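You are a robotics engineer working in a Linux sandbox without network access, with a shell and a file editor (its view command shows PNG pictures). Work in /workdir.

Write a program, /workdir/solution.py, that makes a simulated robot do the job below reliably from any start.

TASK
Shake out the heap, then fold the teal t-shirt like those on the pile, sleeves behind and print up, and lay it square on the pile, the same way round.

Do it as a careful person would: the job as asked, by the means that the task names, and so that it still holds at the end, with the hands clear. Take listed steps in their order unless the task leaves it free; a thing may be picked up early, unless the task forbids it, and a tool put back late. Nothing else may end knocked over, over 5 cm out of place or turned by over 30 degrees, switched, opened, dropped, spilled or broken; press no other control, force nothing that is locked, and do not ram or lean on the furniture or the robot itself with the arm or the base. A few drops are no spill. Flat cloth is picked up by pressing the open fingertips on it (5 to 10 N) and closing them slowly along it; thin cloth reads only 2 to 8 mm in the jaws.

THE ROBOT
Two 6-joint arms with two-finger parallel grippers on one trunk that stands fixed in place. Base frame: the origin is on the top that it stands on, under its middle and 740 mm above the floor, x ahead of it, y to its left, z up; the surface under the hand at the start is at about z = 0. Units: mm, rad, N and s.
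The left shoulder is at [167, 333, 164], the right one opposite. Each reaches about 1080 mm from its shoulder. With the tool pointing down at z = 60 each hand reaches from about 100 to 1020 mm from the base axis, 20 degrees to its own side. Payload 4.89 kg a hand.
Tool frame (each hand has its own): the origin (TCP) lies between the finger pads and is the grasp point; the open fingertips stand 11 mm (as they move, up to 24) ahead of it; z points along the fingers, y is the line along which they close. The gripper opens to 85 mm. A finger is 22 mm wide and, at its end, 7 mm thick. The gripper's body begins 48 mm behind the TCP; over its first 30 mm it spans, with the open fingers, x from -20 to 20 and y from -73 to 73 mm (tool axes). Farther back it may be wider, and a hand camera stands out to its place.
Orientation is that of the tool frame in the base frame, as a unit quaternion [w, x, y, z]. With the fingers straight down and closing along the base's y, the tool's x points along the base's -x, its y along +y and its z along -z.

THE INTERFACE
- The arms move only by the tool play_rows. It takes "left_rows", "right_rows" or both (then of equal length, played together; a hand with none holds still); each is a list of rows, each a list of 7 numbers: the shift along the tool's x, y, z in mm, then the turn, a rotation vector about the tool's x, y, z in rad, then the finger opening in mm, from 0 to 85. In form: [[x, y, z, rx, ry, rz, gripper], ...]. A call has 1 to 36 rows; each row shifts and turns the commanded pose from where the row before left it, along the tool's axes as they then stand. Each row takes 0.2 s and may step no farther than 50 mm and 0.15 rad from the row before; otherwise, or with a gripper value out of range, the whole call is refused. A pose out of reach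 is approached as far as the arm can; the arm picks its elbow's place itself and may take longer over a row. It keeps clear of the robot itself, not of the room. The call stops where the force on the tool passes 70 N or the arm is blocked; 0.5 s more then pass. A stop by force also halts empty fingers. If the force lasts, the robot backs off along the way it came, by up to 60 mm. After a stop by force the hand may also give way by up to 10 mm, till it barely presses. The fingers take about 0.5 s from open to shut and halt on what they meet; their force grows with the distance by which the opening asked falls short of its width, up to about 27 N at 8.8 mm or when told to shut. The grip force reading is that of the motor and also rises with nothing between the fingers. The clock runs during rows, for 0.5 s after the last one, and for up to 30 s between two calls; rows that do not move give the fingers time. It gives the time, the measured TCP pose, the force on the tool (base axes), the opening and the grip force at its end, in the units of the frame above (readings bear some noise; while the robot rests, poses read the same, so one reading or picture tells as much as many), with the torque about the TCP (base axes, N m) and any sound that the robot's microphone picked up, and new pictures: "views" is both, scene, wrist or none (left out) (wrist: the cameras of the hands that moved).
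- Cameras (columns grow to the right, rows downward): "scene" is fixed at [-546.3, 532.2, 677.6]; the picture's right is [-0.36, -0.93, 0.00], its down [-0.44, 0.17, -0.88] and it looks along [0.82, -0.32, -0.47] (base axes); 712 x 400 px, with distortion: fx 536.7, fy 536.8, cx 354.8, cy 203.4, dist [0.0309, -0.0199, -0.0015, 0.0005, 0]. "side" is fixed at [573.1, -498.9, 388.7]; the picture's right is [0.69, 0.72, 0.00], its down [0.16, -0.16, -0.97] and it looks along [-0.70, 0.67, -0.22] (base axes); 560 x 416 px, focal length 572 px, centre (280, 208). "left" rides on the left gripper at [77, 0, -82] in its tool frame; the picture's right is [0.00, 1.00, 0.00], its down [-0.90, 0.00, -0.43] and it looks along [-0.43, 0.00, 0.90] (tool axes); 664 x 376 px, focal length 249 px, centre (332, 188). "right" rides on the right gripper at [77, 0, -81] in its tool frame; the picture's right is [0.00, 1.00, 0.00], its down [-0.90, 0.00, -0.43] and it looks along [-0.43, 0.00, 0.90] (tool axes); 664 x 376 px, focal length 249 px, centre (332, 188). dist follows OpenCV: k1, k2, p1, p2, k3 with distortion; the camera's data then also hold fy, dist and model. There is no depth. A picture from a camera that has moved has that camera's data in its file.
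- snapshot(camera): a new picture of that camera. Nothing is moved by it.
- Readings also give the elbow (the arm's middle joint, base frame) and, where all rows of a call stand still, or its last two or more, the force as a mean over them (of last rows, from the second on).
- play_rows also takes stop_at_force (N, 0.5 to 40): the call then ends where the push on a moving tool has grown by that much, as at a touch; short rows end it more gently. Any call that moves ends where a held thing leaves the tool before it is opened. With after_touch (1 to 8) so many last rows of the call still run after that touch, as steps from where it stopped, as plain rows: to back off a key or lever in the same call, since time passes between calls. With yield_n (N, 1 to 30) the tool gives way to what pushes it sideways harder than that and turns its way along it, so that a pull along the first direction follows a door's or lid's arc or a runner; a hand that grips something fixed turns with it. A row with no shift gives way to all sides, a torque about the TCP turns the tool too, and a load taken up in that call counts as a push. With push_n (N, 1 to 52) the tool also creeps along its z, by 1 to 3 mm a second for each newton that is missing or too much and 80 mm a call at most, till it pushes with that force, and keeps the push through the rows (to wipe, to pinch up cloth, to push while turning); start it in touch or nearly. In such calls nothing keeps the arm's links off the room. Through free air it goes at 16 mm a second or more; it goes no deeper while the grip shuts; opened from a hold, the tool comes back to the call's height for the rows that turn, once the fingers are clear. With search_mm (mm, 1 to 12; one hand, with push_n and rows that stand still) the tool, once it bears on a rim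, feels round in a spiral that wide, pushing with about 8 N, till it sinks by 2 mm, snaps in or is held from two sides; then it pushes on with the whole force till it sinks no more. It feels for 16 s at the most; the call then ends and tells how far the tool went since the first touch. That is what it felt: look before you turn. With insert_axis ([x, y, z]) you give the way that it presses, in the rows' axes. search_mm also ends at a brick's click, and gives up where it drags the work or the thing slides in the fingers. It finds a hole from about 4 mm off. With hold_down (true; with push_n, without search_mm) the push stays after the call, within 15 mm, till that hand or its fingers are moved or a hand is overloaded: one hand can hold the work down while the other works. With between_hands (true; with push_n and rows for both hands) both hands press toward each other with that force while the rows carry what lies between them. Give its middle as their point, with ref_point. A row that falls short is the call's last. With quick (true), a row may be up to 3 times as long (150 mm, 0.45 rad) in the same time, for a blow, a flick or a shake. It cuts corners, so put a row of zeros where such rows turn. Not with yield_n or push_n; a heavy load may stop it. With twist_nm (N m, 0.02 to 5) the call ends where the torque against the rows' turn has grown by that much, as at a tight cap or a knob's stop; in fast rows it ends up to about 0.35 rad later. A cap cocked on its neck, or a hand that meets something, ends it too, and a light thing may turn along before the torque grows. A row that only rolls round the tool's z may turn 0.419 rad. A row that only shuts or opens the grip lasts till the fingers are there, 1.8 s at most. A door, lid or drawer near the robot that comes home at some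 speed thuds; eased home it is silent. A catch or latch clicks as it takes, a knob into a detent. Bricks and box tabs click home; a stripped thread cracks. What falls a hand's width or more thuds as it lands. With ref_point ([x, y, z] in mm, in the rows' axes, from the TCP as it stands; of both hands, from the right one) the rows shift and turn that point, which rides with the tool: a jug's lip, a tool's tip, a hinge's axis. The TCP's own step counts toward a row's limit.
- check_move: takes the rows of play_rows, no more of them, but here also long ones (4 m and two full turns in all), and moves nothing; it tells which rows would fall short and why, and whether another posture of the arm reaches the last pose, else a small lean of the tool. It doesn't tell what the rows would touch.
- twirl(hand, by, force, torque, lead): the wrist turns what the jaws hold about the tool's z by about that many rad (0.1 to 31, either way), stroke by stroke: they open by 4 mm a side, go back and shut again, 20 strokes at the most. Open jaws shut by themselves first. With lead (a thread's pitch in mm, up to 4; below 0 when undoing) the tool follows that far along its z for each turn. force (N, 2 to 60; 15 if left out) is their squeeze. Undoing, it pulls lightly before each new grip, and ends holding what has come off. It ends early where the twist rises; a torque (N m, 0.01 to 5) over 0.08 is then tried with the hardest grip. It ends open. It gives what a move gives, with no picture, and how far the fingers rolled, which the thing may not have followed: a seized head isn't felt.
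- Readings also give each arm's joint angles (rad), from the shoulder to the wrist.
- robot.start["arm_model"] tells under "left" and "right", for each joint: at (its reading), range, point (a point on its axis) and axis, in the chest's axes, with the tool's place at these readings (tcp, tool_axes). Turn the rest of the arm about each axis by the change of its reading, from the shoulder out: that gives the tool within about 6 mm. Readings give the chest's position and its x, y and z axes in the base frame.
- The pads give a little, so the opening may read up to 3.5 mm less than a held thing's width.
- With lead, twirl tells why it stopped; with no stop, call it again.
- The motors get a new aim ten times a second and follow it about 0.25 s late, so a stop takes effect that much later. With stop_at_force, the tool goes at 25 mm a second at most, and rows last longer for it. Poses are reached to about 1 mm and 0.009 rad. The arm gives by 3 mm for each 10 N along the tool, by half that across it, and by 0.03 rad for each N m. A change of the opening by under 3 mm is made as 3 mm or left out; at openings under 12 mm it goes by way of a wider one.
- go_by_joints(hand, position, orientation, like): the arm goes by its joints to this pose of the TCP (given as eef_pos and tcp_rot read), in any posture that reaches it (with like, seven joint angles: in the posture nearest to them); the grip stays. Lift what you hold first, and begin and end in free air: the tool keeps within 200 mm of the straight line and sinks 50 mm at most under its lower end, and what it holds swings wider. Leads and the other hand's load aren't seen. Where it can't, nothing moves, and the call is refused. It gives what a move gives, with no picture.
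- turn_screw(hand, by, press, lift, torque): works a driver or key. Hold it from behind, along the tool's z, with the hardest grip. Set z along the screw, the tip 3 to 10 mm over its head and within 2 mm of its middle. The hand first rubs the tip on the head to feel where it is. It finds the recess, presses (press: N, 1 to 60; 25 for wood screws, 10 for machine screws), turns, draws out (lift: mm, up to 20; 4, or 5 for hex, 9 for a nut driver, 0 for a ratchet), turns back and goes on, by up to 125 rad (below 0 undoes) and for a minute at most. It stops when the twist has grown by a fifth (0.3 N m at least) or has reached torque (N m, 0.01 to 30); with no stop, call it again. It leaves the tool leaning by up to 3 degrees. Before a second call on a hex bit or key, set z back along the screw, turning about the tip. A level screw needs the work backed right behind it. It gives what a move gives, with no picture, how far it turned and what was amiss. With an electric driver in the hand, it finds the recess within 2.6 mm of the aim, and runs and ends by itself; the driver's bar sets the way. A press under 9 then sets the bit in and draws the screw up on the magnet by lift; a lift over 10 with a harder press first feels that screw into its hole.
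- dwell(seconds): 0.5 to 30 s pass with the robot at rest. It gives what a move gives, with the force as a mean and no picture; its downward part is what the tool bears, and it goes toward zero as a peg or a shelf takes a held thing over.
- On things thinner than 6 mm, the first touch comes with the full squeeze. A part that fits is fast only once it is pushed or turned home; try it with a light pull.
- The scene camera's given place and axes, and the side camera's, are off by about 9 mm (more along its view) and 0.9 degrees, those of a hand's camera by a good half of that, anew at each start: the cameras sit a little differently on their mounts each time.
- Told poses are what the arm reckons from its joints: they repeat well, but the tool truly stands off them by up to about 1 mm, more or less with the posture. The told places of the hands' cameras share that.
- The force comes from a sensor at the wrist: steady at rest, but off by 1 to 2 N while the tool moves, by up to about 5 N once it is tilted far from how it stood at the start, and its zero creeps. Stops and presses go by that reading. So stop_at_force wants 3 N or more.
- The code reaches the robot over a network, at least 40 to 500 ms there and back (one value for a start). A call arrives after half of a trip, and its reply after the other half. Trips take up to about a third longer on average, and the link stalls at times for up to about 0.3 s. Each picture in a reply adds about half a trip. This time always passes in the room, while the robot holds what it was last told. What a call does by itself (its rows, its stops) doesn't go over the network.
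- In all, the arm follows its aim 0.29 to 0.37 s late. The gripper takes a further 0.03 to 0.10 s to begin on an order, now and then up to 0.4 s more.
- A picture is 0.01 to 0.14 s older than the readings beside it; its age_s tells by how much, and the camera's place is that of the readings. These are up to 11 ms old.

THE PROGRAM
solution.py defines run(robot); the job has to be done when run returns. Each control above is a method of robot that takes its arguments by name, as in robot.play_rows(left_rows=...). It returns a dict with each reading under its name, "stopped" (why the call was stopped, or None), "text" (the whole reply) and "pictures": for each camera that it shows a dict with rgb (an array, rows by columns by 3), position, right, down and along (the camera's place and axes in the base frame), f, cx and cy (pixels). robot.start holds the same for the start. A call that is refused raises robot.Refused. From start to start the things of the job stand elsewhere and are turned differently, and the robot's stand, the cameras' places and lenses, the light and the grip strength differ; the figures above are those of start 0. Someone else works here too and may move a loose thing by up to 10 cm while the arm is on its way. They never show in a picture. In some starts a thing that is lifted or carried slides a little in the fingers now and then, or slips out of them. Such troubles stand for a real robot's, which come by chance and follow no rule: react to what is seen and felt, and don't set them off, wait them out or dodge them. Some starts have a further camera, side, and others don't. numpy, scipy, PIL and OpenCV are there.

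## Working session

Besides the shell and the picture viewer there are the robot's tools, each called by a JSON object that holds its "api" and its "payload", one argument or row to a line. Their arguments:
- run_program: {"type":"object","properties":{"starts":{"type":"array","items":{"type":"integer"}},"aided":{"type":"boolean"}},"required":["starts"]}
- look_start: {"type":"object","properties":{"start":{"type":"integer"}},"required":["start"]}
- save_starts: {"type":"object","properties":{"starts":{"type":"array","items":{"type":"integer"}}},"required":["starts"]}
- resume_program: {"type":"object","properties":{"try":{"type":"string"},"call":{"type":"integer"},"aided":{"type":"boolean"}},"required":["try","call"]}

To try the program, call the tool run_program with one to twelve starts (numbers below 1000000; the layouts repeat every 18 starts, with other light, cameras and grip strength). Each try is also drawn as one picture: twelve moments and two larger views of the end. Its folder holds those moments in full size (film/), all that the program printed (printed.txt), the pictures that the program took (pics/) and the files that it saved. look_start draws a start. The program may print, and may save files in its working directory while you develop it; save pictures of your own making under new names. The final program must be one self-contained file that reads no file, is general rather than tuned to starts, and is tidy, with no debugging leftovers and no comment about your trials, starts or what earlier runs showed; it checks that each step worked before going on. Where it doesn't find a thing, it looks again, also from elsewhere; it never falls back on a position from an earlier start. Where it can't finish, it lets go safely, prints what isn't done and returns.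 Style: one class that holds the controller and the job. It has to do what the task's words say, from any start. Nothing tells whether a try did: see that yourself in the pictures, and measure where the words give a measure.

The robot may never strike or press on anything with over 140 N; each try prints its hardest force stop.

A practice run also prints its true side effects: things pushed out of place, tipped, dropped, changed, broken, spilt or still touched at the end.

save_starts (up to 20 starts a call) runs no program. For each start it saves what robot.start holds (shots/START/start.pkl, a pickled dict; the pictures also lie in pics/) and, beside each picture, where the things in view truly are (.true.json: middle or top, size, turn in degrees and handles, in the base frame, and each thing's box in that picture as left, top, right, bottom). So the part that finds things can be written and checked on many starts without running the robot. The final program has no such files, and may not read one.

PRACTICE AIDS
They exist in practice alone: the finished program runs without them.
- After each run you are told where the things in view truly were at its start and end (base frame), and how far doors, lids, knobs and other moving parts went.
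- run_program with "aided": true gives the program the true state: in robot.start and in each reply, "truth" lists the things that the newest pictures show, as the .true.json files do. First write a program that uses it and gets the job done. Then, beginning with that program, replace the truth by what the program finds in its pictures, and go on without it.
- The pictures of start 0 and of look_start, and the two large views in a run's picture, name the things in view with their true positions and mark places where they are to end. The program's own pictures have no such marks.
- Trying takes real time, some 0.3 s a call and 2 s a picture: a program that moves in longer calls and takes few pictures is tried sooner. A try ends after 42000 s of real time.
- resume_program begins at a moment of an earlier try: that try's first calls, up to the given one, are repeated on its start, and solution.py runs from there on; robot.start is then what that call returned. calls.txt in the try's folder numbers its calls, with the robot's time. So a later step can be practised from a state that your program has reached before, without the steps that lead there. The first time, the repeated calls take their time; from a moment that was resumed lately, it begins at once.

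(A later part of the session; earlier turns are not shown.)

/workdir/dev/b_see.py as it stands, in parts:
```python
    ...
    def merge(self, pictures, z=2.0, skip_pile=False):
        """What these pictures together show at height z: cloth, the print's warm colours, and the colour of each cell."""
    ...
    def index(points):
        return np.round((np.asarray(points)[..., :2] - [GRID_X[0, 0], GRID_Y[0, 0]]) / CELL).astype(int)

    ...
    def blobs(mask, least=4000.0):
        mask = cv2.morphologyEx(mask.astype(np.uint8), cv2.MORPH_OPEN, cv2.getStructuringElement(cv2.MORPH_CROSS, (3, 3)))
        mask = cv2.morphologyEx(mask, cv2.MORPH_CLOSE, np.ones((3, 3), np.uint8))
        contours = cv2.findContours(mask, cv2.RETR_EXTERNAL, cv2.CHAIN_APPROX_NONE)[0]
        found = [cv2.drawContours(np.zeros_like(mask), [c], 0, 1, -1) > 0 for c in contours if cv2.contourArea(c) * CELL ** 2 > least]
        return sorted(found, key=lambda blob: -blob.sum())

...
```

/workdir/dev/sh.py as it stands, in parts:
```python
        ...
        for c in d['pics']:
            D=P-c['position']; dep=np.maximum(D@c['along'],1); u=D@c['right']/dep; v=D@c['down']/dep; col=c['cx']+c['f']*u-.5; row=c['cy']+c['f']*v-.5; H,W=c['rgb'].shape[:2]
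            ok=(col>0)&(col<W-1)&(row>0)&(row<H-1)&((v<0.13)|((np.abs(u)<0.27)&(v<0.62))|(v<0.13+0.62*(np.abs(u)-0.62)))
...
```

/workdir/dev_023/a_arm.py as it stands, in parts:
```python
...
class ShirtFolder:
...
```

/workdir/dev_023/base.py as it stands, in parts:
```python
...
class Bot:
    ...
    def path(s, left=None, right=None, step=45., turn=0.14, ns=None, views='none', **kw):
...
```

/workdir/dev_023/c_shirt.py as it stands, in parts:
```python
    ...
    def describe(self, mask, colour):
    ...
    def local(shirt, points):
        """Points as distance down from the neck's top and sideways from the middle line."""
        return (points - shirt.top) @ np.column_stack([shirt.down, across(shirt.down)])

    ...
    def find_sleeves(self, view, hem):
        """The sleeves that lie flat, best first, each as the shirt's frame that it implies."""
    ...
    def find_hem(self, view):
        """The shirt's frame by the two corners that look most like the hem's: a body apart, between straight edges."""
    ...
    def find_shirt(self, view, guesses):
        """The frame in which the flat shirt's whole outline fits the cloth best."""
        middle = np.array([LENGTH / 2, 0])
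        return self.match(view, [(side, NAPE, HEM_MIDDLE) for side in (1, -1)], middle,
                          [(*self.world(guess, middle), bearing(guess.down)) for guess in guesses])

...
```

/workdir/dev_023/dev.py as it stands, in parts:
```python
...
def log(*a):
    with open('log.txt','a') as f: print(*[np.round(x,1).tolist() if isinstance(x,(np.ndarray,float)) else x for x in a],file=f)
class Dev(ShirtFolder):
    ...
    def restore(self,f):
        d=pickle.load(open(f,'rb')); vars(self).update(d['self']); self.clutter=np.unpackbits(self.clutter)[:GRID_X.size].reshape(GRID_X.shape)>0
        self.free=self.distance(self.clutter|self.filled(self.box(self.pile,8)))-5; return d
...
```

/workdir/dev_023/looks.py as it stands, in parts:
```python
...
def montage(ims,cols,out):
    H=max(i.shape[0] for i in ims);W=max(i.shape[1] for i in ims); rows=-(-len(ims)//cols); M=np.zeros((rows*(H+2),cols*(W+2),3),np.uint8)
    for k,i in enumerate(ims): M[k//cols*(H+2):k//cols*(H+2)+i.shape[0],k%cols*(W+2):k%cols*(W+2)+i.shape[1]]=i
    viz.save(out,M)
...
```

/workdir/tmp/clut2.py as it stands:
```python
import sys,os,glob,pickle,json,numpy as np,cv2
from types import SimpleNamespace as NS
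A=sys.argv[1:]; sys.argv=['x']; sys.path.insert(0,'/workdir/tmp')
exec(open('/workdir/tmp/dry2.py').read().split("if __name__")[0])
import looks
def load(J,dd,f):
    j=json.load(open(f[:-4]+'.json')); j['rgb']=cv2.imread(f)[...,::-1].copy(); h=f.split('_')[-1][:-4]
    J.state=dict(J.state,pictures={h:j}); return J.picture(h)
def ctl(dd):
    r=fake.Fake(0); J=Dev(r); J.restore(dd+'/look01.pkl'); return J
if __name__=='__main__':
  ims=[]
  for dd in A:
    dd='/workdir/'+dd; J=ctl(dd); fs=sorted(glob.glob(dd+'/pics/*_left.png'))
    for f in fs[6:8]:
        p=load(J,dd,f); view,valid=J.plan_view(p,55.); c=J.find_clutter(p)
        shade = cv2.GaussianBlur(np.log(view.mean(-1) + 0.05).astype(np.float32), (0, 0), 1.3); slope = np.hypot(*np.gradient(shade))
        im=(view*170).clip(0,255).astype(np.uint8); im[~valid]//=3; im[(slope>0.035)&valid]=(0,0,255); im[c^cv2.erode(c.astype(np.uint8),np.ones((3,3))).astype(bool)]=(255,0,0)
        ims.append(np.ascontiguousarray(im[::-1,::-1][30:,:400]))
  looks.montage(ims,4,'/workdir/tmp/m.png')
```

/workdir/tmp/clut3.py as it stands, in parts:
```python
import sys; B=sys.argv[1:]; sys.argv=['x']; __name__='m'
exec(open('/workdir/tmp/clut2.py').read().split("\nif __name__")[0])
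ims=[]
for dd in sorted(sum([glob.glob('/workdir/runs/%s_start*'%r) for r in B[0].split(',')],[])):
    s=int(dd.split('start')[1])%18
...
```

View /workdir/tmp/m1.png

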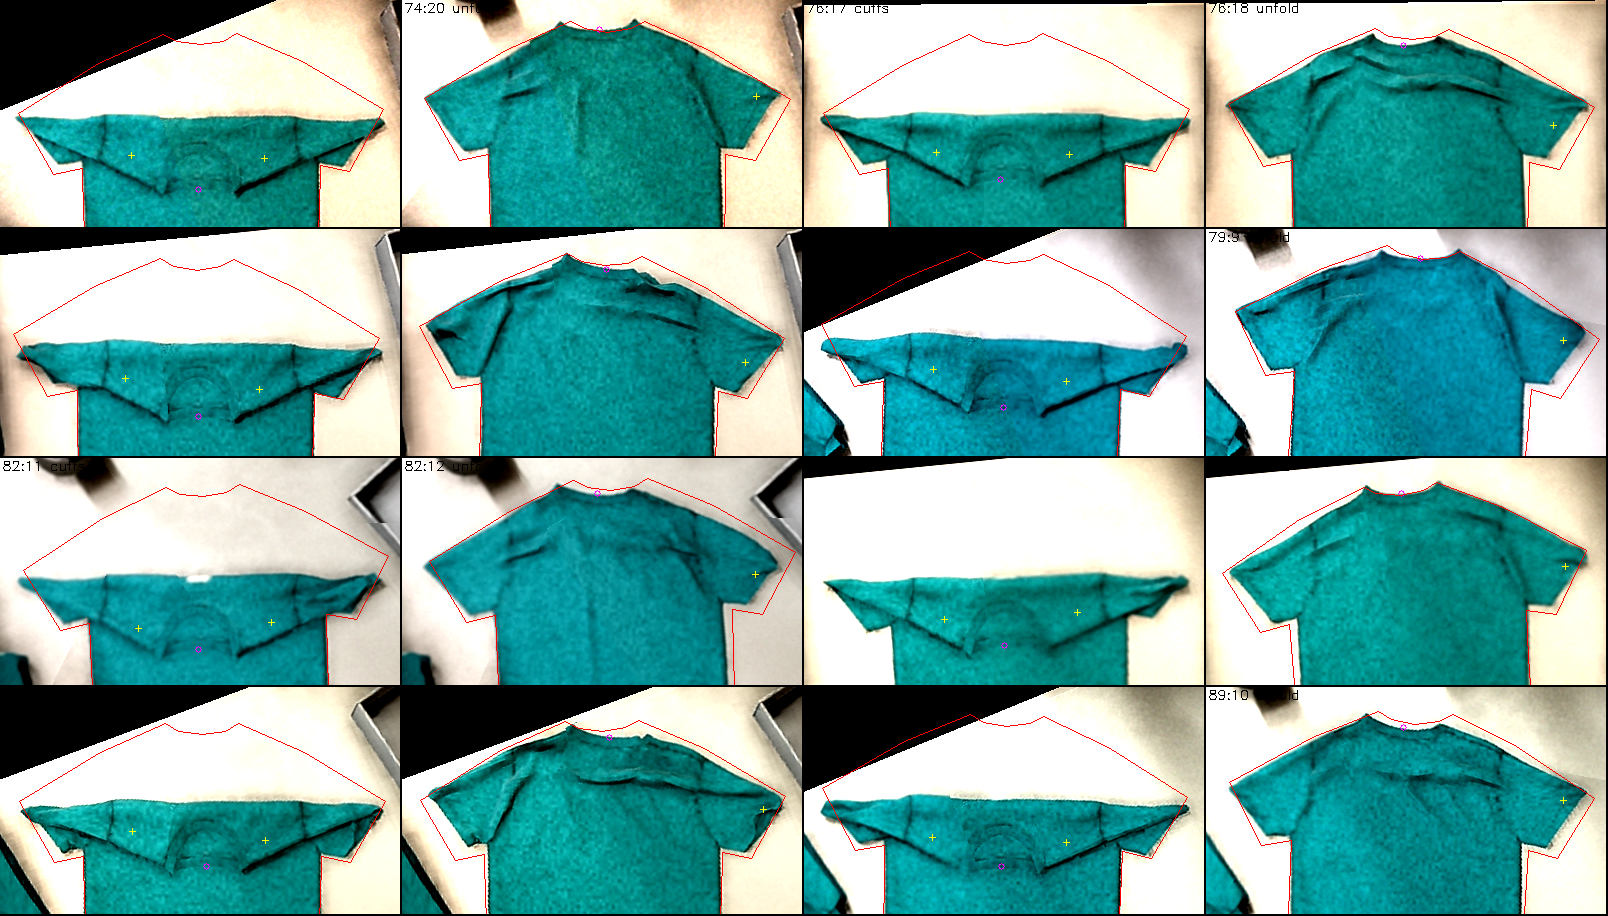

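```bash
cd /workdir; grep -n "edge_spot(edge" dev_022/d_job.py; U1=520 RES=2 COLS=4 python3 dev/sh.py 023:76:18,19,20,21 023:82:12,13,14,15 023:86:15,16 023:88:10,11; for s in 72 74 76 77 79 82 84 86 87 88 89; do echo $s $(grep -E '^edges' runs/023_start$s/log.txt | tail -3); done
```

```text
151:            spot = self.edge_spot(edge, down, 1, 28, beyond=0.0, floor=3 * LAYER)
72 edges [105, 102, 99, 100, 96] [-123, -212, -175, -173, -170] edges [105, 102, 100, 100, 98] [-95, -102, -103, -100, -96] edges [107, 107, 105] [-101, -101, -99]
74 edges [92, 91, 94, 99, 103] [-140, -272, -212, -173, -168] edges [101, 99, 100, 100, 102] [-94, -98, -96, -98, -95] edges [106, 102, 101] [-99, -100, -100]
76 edges [104, 93, 97, 103, 104] [-146, -275, -213, -175, -170] edges [104, 97, 97, 103, 102] [-106, -103, -99, -97, -96] edges [108, 103, 105] [-108, -103, -99]
77 edges [103, 99, 98, 105, 106] [-149, -263, -179, -175, -168] edges [111, 106, 102, 104, 103] [-82, -94, -95, -98, -99] edges [115, 111, 110] [-92, -92, -87]
79 edges [102, 102, 99, 103, 101] [-147, -273, -218, -175, -167] edges [104, 104, 101, 103, 101] [-99, -104, -104, -103, -103] edges [105, 107, 107] [-102, -104, -102]
82 edges [97, 99, 100, 101, 97] [-145, -280, -217, -175, -172] edges [98, 104, 102, 102, 98] [-99, -103, -100, -102, -99] edges [101, 105, 106] [-102, -104, -101]
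84 edges [97, 102, 102, 102, 99] [-129, -262, -167, -172, -174] edges [99, 102, 102, 101, 100] [-97, -100, -100, -100, -98] edges [103, 107, 108] [-99, -102, -100]
86 edges [94, 96, 96, 82, 59] [-114, -248, -160, -166, -159]
87 edges [93, 101, 95, 104, 100] [-134, -270, -178, -175, -174] edges [95, 105, 97, 104, 100] [-97, -101, -102, -99, -96] edges [102, 105, 104] [-99, -103, -104]
88 edges [103, 103, 103, 111, 110] [-152, -255, -174, -172, -169] edges [108, 107, 105, 109, 107] [-99, -104, -103, -102, -96] edges [112, 110, 114] [-107, -105, -99]
89 edges [97, 101, 98, 101, 101] [-148, -273, -180, -174, -165] edges [101, 106, 103, 102, 102] [-100, -103, -104, -101, -99] edges [104, 110, 107] [-103, -102, -97]
```

View /workdir/tmp/m.png

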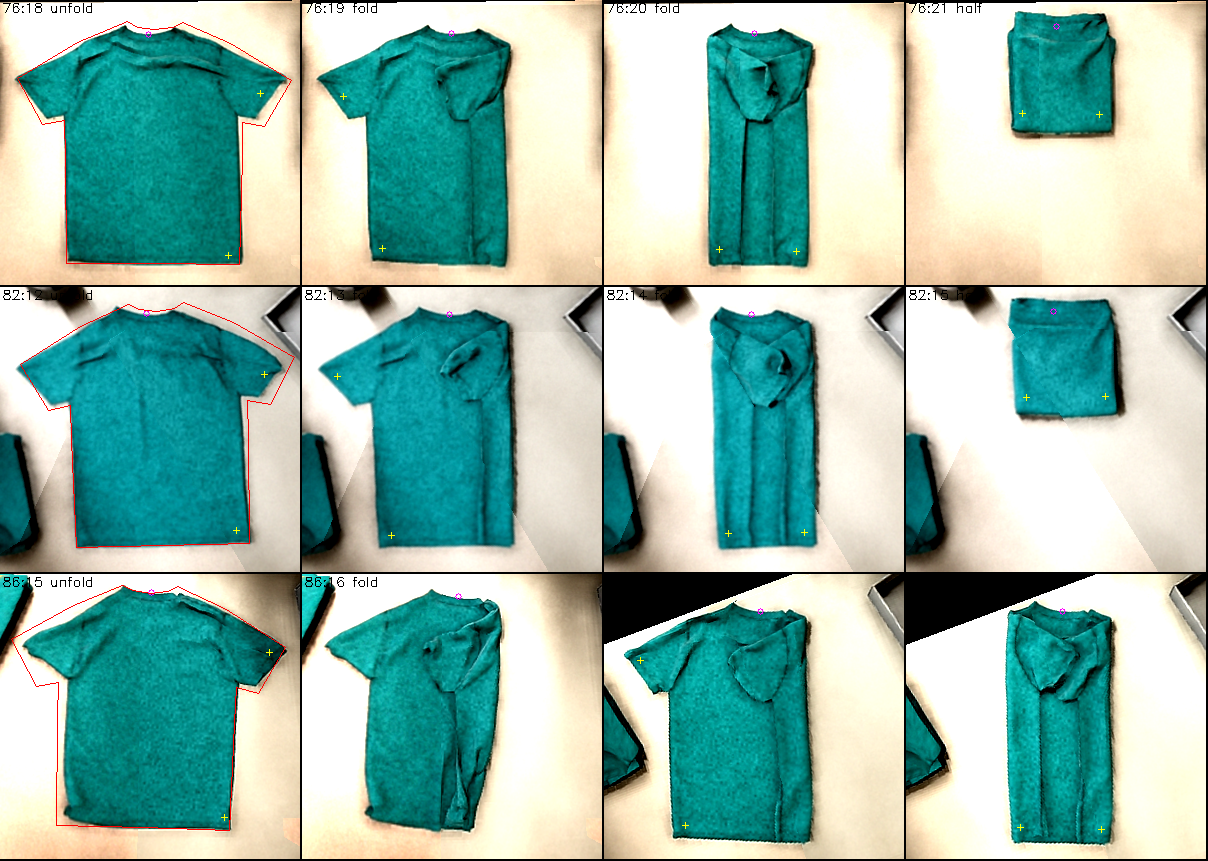

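```bash
cd /workdir && python3 - <<'E'
import cv2,sys,numpy as np
sys.path.insert(0,'dev'); import looks
ims=[]
for s in (72,74,76,77,79,82,84,87,88,89):
    im=cv2.imread(f'runs/023_start{s}/a_left.png')[...,::-1]; im=(255*(im/np.percentile(im,97)*.9).clip(0,1)**.7).astype(np.uint8)
    im=np.ascontiguousarray(np.rot90(im[:300,100:420],1)); im=cv2.resize(im,None,fx=1.3,fy=1.3,interpolation=cv2.INTER_CUBIC); cv2.putText(im,str(s),(2,14),0,.5,(255,0,0),1); ims.append(im)
looks.montage(ims,4,'tmp/m.png')
E
```

```text
(no output)
```

View /workdir/tmp/m.png

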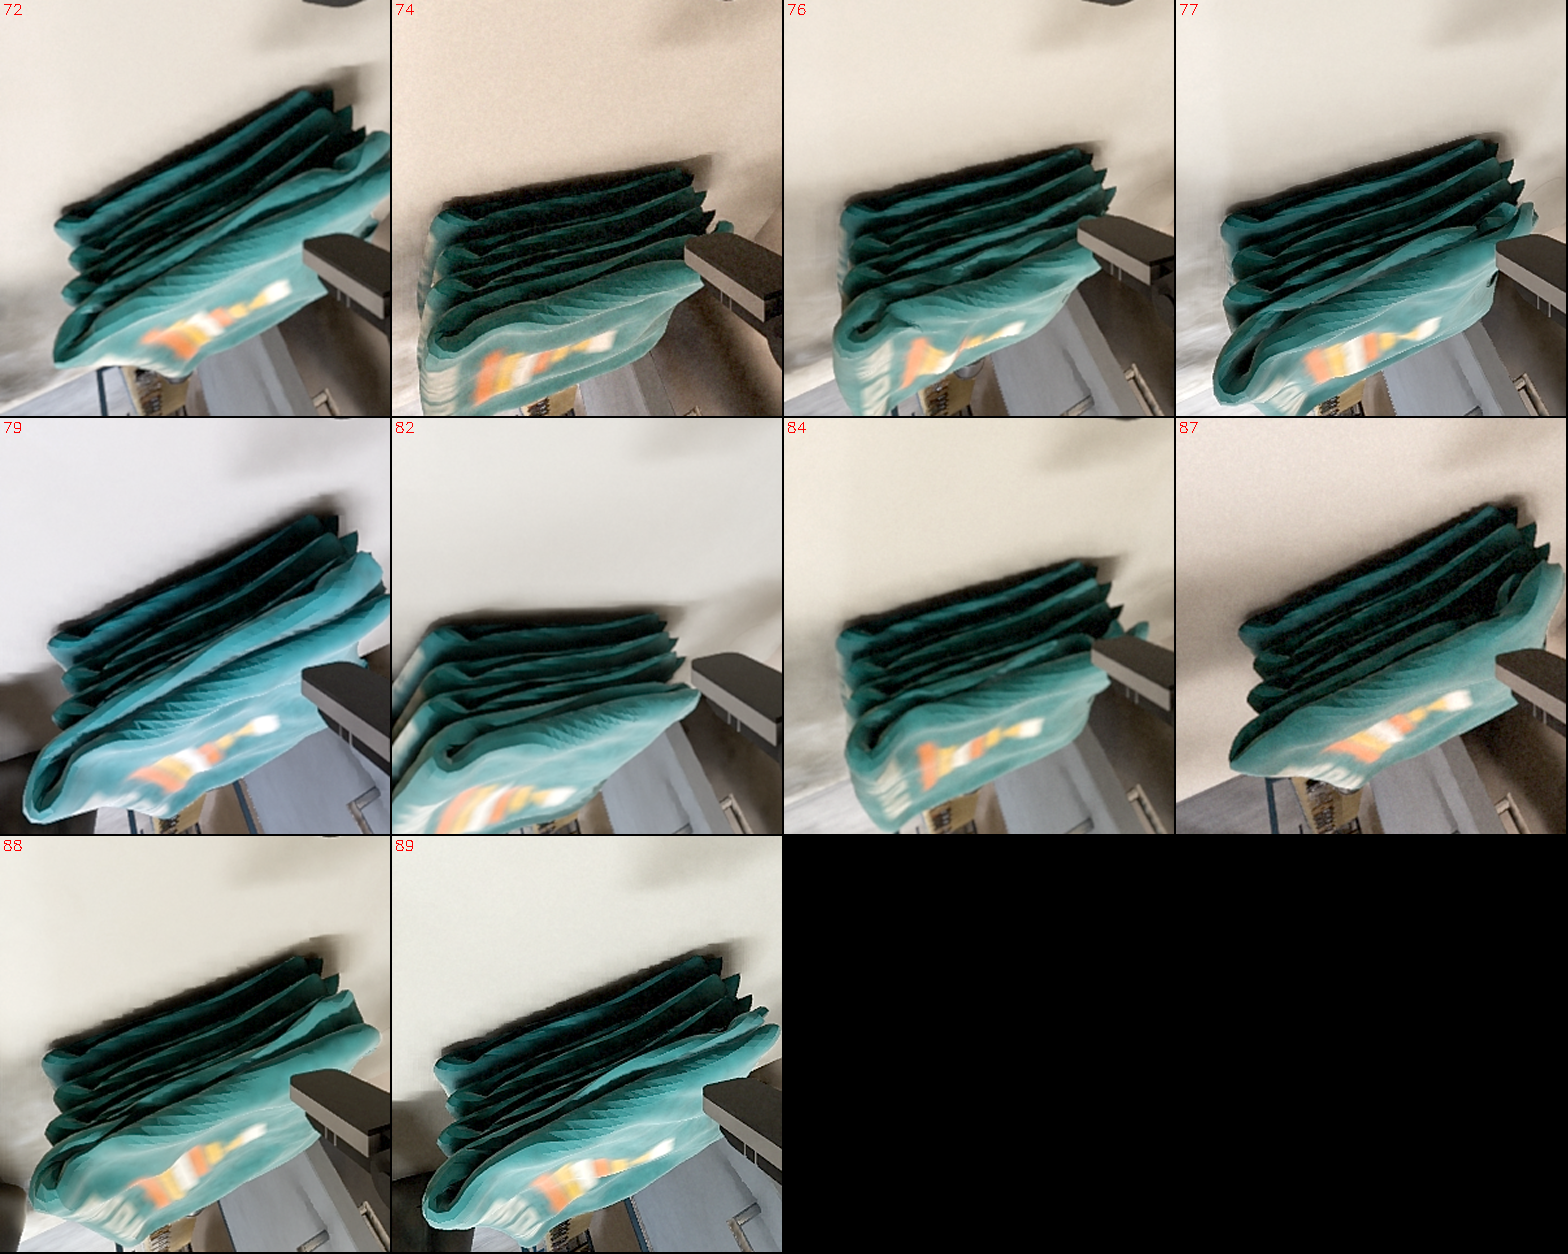

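View /workdir/runs/023_start79/film.png

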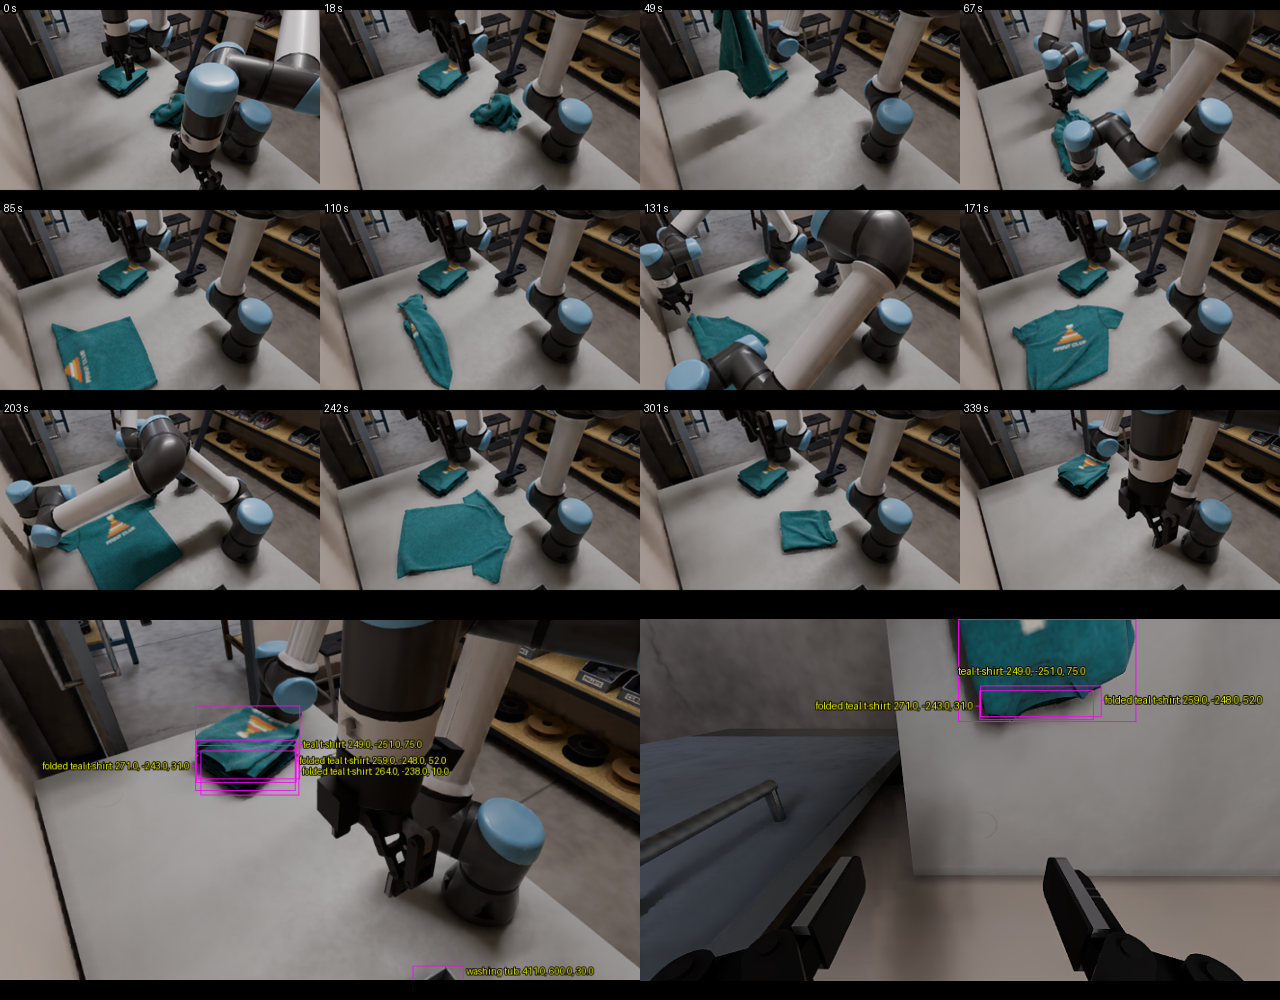

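```bash
cd /workdir && grep -n "for spot, less" dev_022/d_job.py; for s in 37 44 45 46 49; do echo "== $s"; grep -E '^(edges|LEAN|placing|END|block)' runs/022_start$s/log.txt | tail -6 | cut -c1-260; done; python3 - <<'E'
import pickle,glob
d=pickle.load(open(sorted(glob.glob('/workdir/runs/023_start88/look*.pkl'))[-1],'rb')); print(d['truth'])
import json; print(open(glob.glob('/workdir/shots/0/*scene*.true.json')[0]).read()[:2500] if glob.glob('/workdir/shots/0/*scene*.true.json') else glob.glob('/workdir/shots/0/*/*'))
E
```

```text
257:                       for spot, less in zip(spots, (12, 19))]
== 37
edges [92, 97, 94, 95, 93] [-91, -97, -97, -99, -97]
edges [101, 99, 95] [-92, -98, -98]
block 232.1 193.3 1.0 [[-8.2, 26.9], [-5.7, -31.1], [91.3, 32.1], [116.0, -37.1]] [8.2, 14.4] 42.0
LEAN 30
placing rise 27.6 printed 0.99 fill 0.96 growth [17.9, 3.1] shift [-11.9, -4.8] turn 0.1
END a top 97.0 corners [[-134.9, -98.0], [82.4, -105.9], [99.0, 77.6], [-132.3, 86.1]] [88.0, 83.0, 77.0, 81.0] hem [[60.8, 43.7], [76.6, -74.0]] neck [99.8, 3.6] 64.0
== 44
edges [105, 108, 103, 100, 99] [-77, -90, -93, -92, -87]
edges [105, 110, 109] [-85, -88, -87]
block 237.2 195.2 1.0 [[3.8, 40.2], [4.2, -23.8], [101.2, 75.2], [100.2, -19.8]] [7.3, -10.8] 39.0
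LEAN 30
placing rise 21.0 printed 1.09 fill 0.99 growth [26.0, 6.0] shift [-12.3, -3.1] turn -0.2
END a top 107.0 corners [[-135.2, -96.6], [107.4, -101.1], [90.5, 94.9], [-128.2, 89.2]] [80.0, 68.0, 77.0, 89.0] hem [[73.3, 49.8], [72.9, -72.2]] neck [110.3, -19.8] 64.0
== 45
edges [95, 102, 99, 99, 92] [-98, -99, -98, -100, -99]
edges [99, 104, 105] [-98, -100, -95]
block 236.9 199.4 1.0 [[-13.0, 24.1], [-14.9, -31.4], [104.9, 59.3], [94.6, -38.4]] [15.8, -8.9] 36.0
LEAN 30
placing rise 24.4 printed 0.98 fill 0.98 growth [20.8, 5.9] shift [-13.0, 4.0] turn 0.5
END a top 98.0 corners [[-139.5, -98.6], [77.0, -90.1], [71.4, 112.4], [-145.9, 91.7]] [65.0, 95.0, 73.0, 68.0] hem [[84.9, 60.0], [85.4, -48.9]] neck [75.3, 4.8] 67.0
== 46
edges [96, 96, 97, 101, 101] [-97, -100, -97, -97, -92]
edges [98, 99, 101] [-100, -102, -97]
block 237.0 198.0 1.0 [[-10.0, 28.7], [3.7, -47.3], [100.7, 41.3], [104.3, -31.5]] [11.4, -6.3] 38.0
LEAN 30
placing rise 23.3 printed 1.02 fill 0.96 growth [16.3, 7.8] shift [-9.9, -8.9] turn 1.4
END a top 95.0 corners [[100.7, -109.2], [84.2, 96.9], [-129.6, 80.4], [-119.2, -108.9]] [76.0, 73.0, 80.0, 76.0] hem [[92.9, 38.6], [86.8, -79.3]] neck [102.3, -6.3] 65.0
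== 49
edges [100, 99, 97, 96, 94] [-95, -99, -99, -94, -92]
edges [101, 99, 95] [-95, -101, -101]
block 240.1 196.7 1.0 [[-12.2, 27.3], [-4.0, -33.5], [113.3, 49.0], [107.2, -38.1]] [12.5, -6.1] 36.0
LEAN 30
placing rise 22.1 printed 1.08 fill 0.98 growth [16.8, 8.2] shift [-15.0, 3.6] turn -0.1
END a top 99.0 corners [[-140.8, -93.5], [83.8, -83.4], [61.7, 115.6], [-145.3, 93.9]] [72.0, 94.0, 62.0, 69.0] hem [[86.0, 47.6], [83.9, -54.4]] neck [84.5, 9.6] 67.0
[{'name': 'teal t-shirt', 'centre': [310.0, -289.0, 74.0], 'corners': [[215.0, -405.0, 76.0], [438.0, -382.0, 74.0], [388.0, -153.0, 57.0], [188.0, -206.0, 77.0]], 'top_z': 96.0, 'own_corners': [[407.0, -189.0, 71.0], [425.0, -358.0, 69.0], [359.0, -261.0, 67.0], [354.0, -316.0, 74.0]], 'lies_open': 0.29, 'neck': [427.0, -264.0, 65.0]}, {'name': 'folded teal t-shirt', 'centre': [313.0, -284.0, 52.0], 'size': [215.0, 244.0, 21.0], 'yaw': -81.0, 'tilt': 0, 'foot_top_z': [41.0, 62.0]}, {'name': 'folded teal t-shirt', 'centre': [325.0, -279.0, 31.0], 'size': [215.0, 244.0, 21.0], 'yaw': -80.0, 'tilt': 0, 'foot_top_z': [19.0, 43.0]}, {'name': 'folded teal t-shirt', 'centre': [319.0, -274.0, 10.0], 'size': [215.0, 244.0, 21.0], 'yaw': -82.0, 'tilt': 0, 'foot_top_z': [-2.0, 22.0]}]
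['/workdir/shots/0/pics/000_scene.png', '/workdir/shots/0/pics/000_left.json', '/workdir/shots/0/pics/000_left.png', '/workdir/shots/0/pics/000_side.true.json', '/workdir/shots/0/pics/000_scene.json', '/workdir/shots/0/pics/000_scene.true.json', '/workdir/shots/0/pics/000_right.true.json', '/workdir/shots/0/pics/000_right.png', '/workdir/shots/0/pics/000_left.true.json', '/workdir/shots/0/pics/000_side.json', '/workdir/shots/0/pics/000_right.json', '/workdir/shots/0/pics/000_side.png']
```

```bash
cd /workdir && cat > tmp/neck.py <<'E'
import sys; B=sys.argv[1:]; sys.argv=['x']; __name__='m'
exec(open('/workdir/tmp/clut2.py').read().split("\nif __name__")[0])
def getview(J,f):
    d=J.restore(f); ps=[NS(rgb=c['rgb'],f=c['f'],centre=np.array([c['cx'],c['cy']]),place=c['position'],axes=np.column_stack([c['right'],c['down'],c['along']])) for c in d['pics']]
    plan=J.merge(ps,skip_pile=True); return d,J.describe(J.blobs(plan.cloth)[0],plan.colour)
def necks(J,v,sh):
    u,w=J.local(sh,v.rim).T; out=[]
    for side in (1,-1):
        m=np.abs(side*w-56)<30; sc=(u+0.1*np.abs(w-55*side)-0.05*side*w)[m]; k=sc<sc.min()+2.5; out.append(w[m][k].mean())
    return out
if B:
  for dd in sorted(sum([glob.glob('/workdir/runs/%s_start*'%r) for r in B[0].split(',')],[])):
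    fs=sorted(glob.glob(dd+'/look*.pkl')); labs=[pickle.load(open(f,'rb'))['label'] for f in fs]
    if 'half' not in labs: continue
    k=len(labs)-1-labs[::-1].index('half'); J=ctl(dd); d,v=getview(J,fs[k-3]); hem=J.find_hem(v); sl=J.find_sleeves(v,hem); sh=ShirtFolder.find_shirt(J,v,sl+[hem]*bool(hem)); o=[]
    for f in fs[k-3:k+1]:
        d,v=getview(J,f); t=[t for t in d['truth'] if t['name']=='teal t-shirt'][0]; a,b=necks(J,v,sh)
        o.append('T%+3d seen%+3d(%3d)'%(J.local(sh,np.array(t['neck'][:2]))[1],(a+b)/2,a-b))
    print(dd[-11:],*o,[l.split('neck')[1] for l in open(dd+'/log.txt').read().split('\n') if l.startswith('END')],sep=' | ')
E
python3 tmp/neck.py 022,023
```

```text
022_start37 | T+14 seen+14( 98) | T+13 seen+12( 95) | T+13 seen+14( 94) | T+14 seen +7(125) | [' [99.8, 3.6] 64.0']
022_start44 | T-15 seen-12( 96) | T-12 seen -9(101) | T -7 seen -5( 98) | T-10 seen +5(140) | [' [110.3, -19.8] 64.0']
022_start45 | T-15 seen-14(107) | T-12 seen-12(107) | T -9 seen -9(108) | T -8 seen -3(130) | [' [75.3, 4.8] 67.0']
022_start46 | T -5 seen -7(116) | T -6 seen -9(116) | T -6 seen -7(114) | T -6 seen +4(138) | [' [102.3, -6.3] 65.0']
022_start49 | T-13 seen -8(102) | T-11 seen -6(104) | T -8 seen -4(105) | T -6 seen -3(107) | [' [84.5, 9.6] 67.0']
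023_start72 | T +3 seen +3(108) | T +4 seen +4(110) | T +4 seen +4(111) | T +3 seen +0(125) | [' [116.5, 2.2] 63.0']
023_start74 | T-11 seen-12(110) | T -9 seen-11(111) | T -1 seen -3(109) | T +0 seen+11(138) | [' [115.9, -2.3] 66.0']
023_start76 | T-13 seen -9(109) | T-10 seen -7(109) | T -9 seen -6(108) | T -9 seen -2(130) | [' [109.2, -20.5] 64.0']
023_start77 | T +2 seen -7( 92) | T +2 seen +1(106) | T +9 seen +9(106) | T +5 seen +8(119) | [' [120.5, -2.7] 59.0']
023_start79 | T -4 seen -3(112) | T -4 seen -3(112) | T -4 seen -3(112) | T -5 seen +6(119) | [' [103.8, -7.6] 65.0']
023_start82 | T-20 seen-18(108) | T-18 seen-19(108) | T-19 seen-19(108) | T-17 seen -4(128) | [' [106.2, -26.4] 64.0']
023_start84 | T +1 seen +2(112) | T +3 seen +4(111) | T +4 seen +4(111) | T +4 seen +0(126) | [' [120.1, 5.2] 59.0']
023_start87 | T +0 seen +0(108) | T +0 seen +1(108) | T +2 seen +2(110) | T +1 seen +0(133) | [' [112.9, 5.1] 64.0']
023_start88 | T +9 seen +7(108) | T+11 seen +9(107) | T+13 seen+10(106) | T+10 seen +9(122) | [' [115.1, 1.6] 65.0']
023_start89 | T-16 seen-14(114) | T-15 seen-13(115) | T-10 seen -9(112) | T-12 seen +0(136) | [' [113.1, -9.7] 64.0']
```

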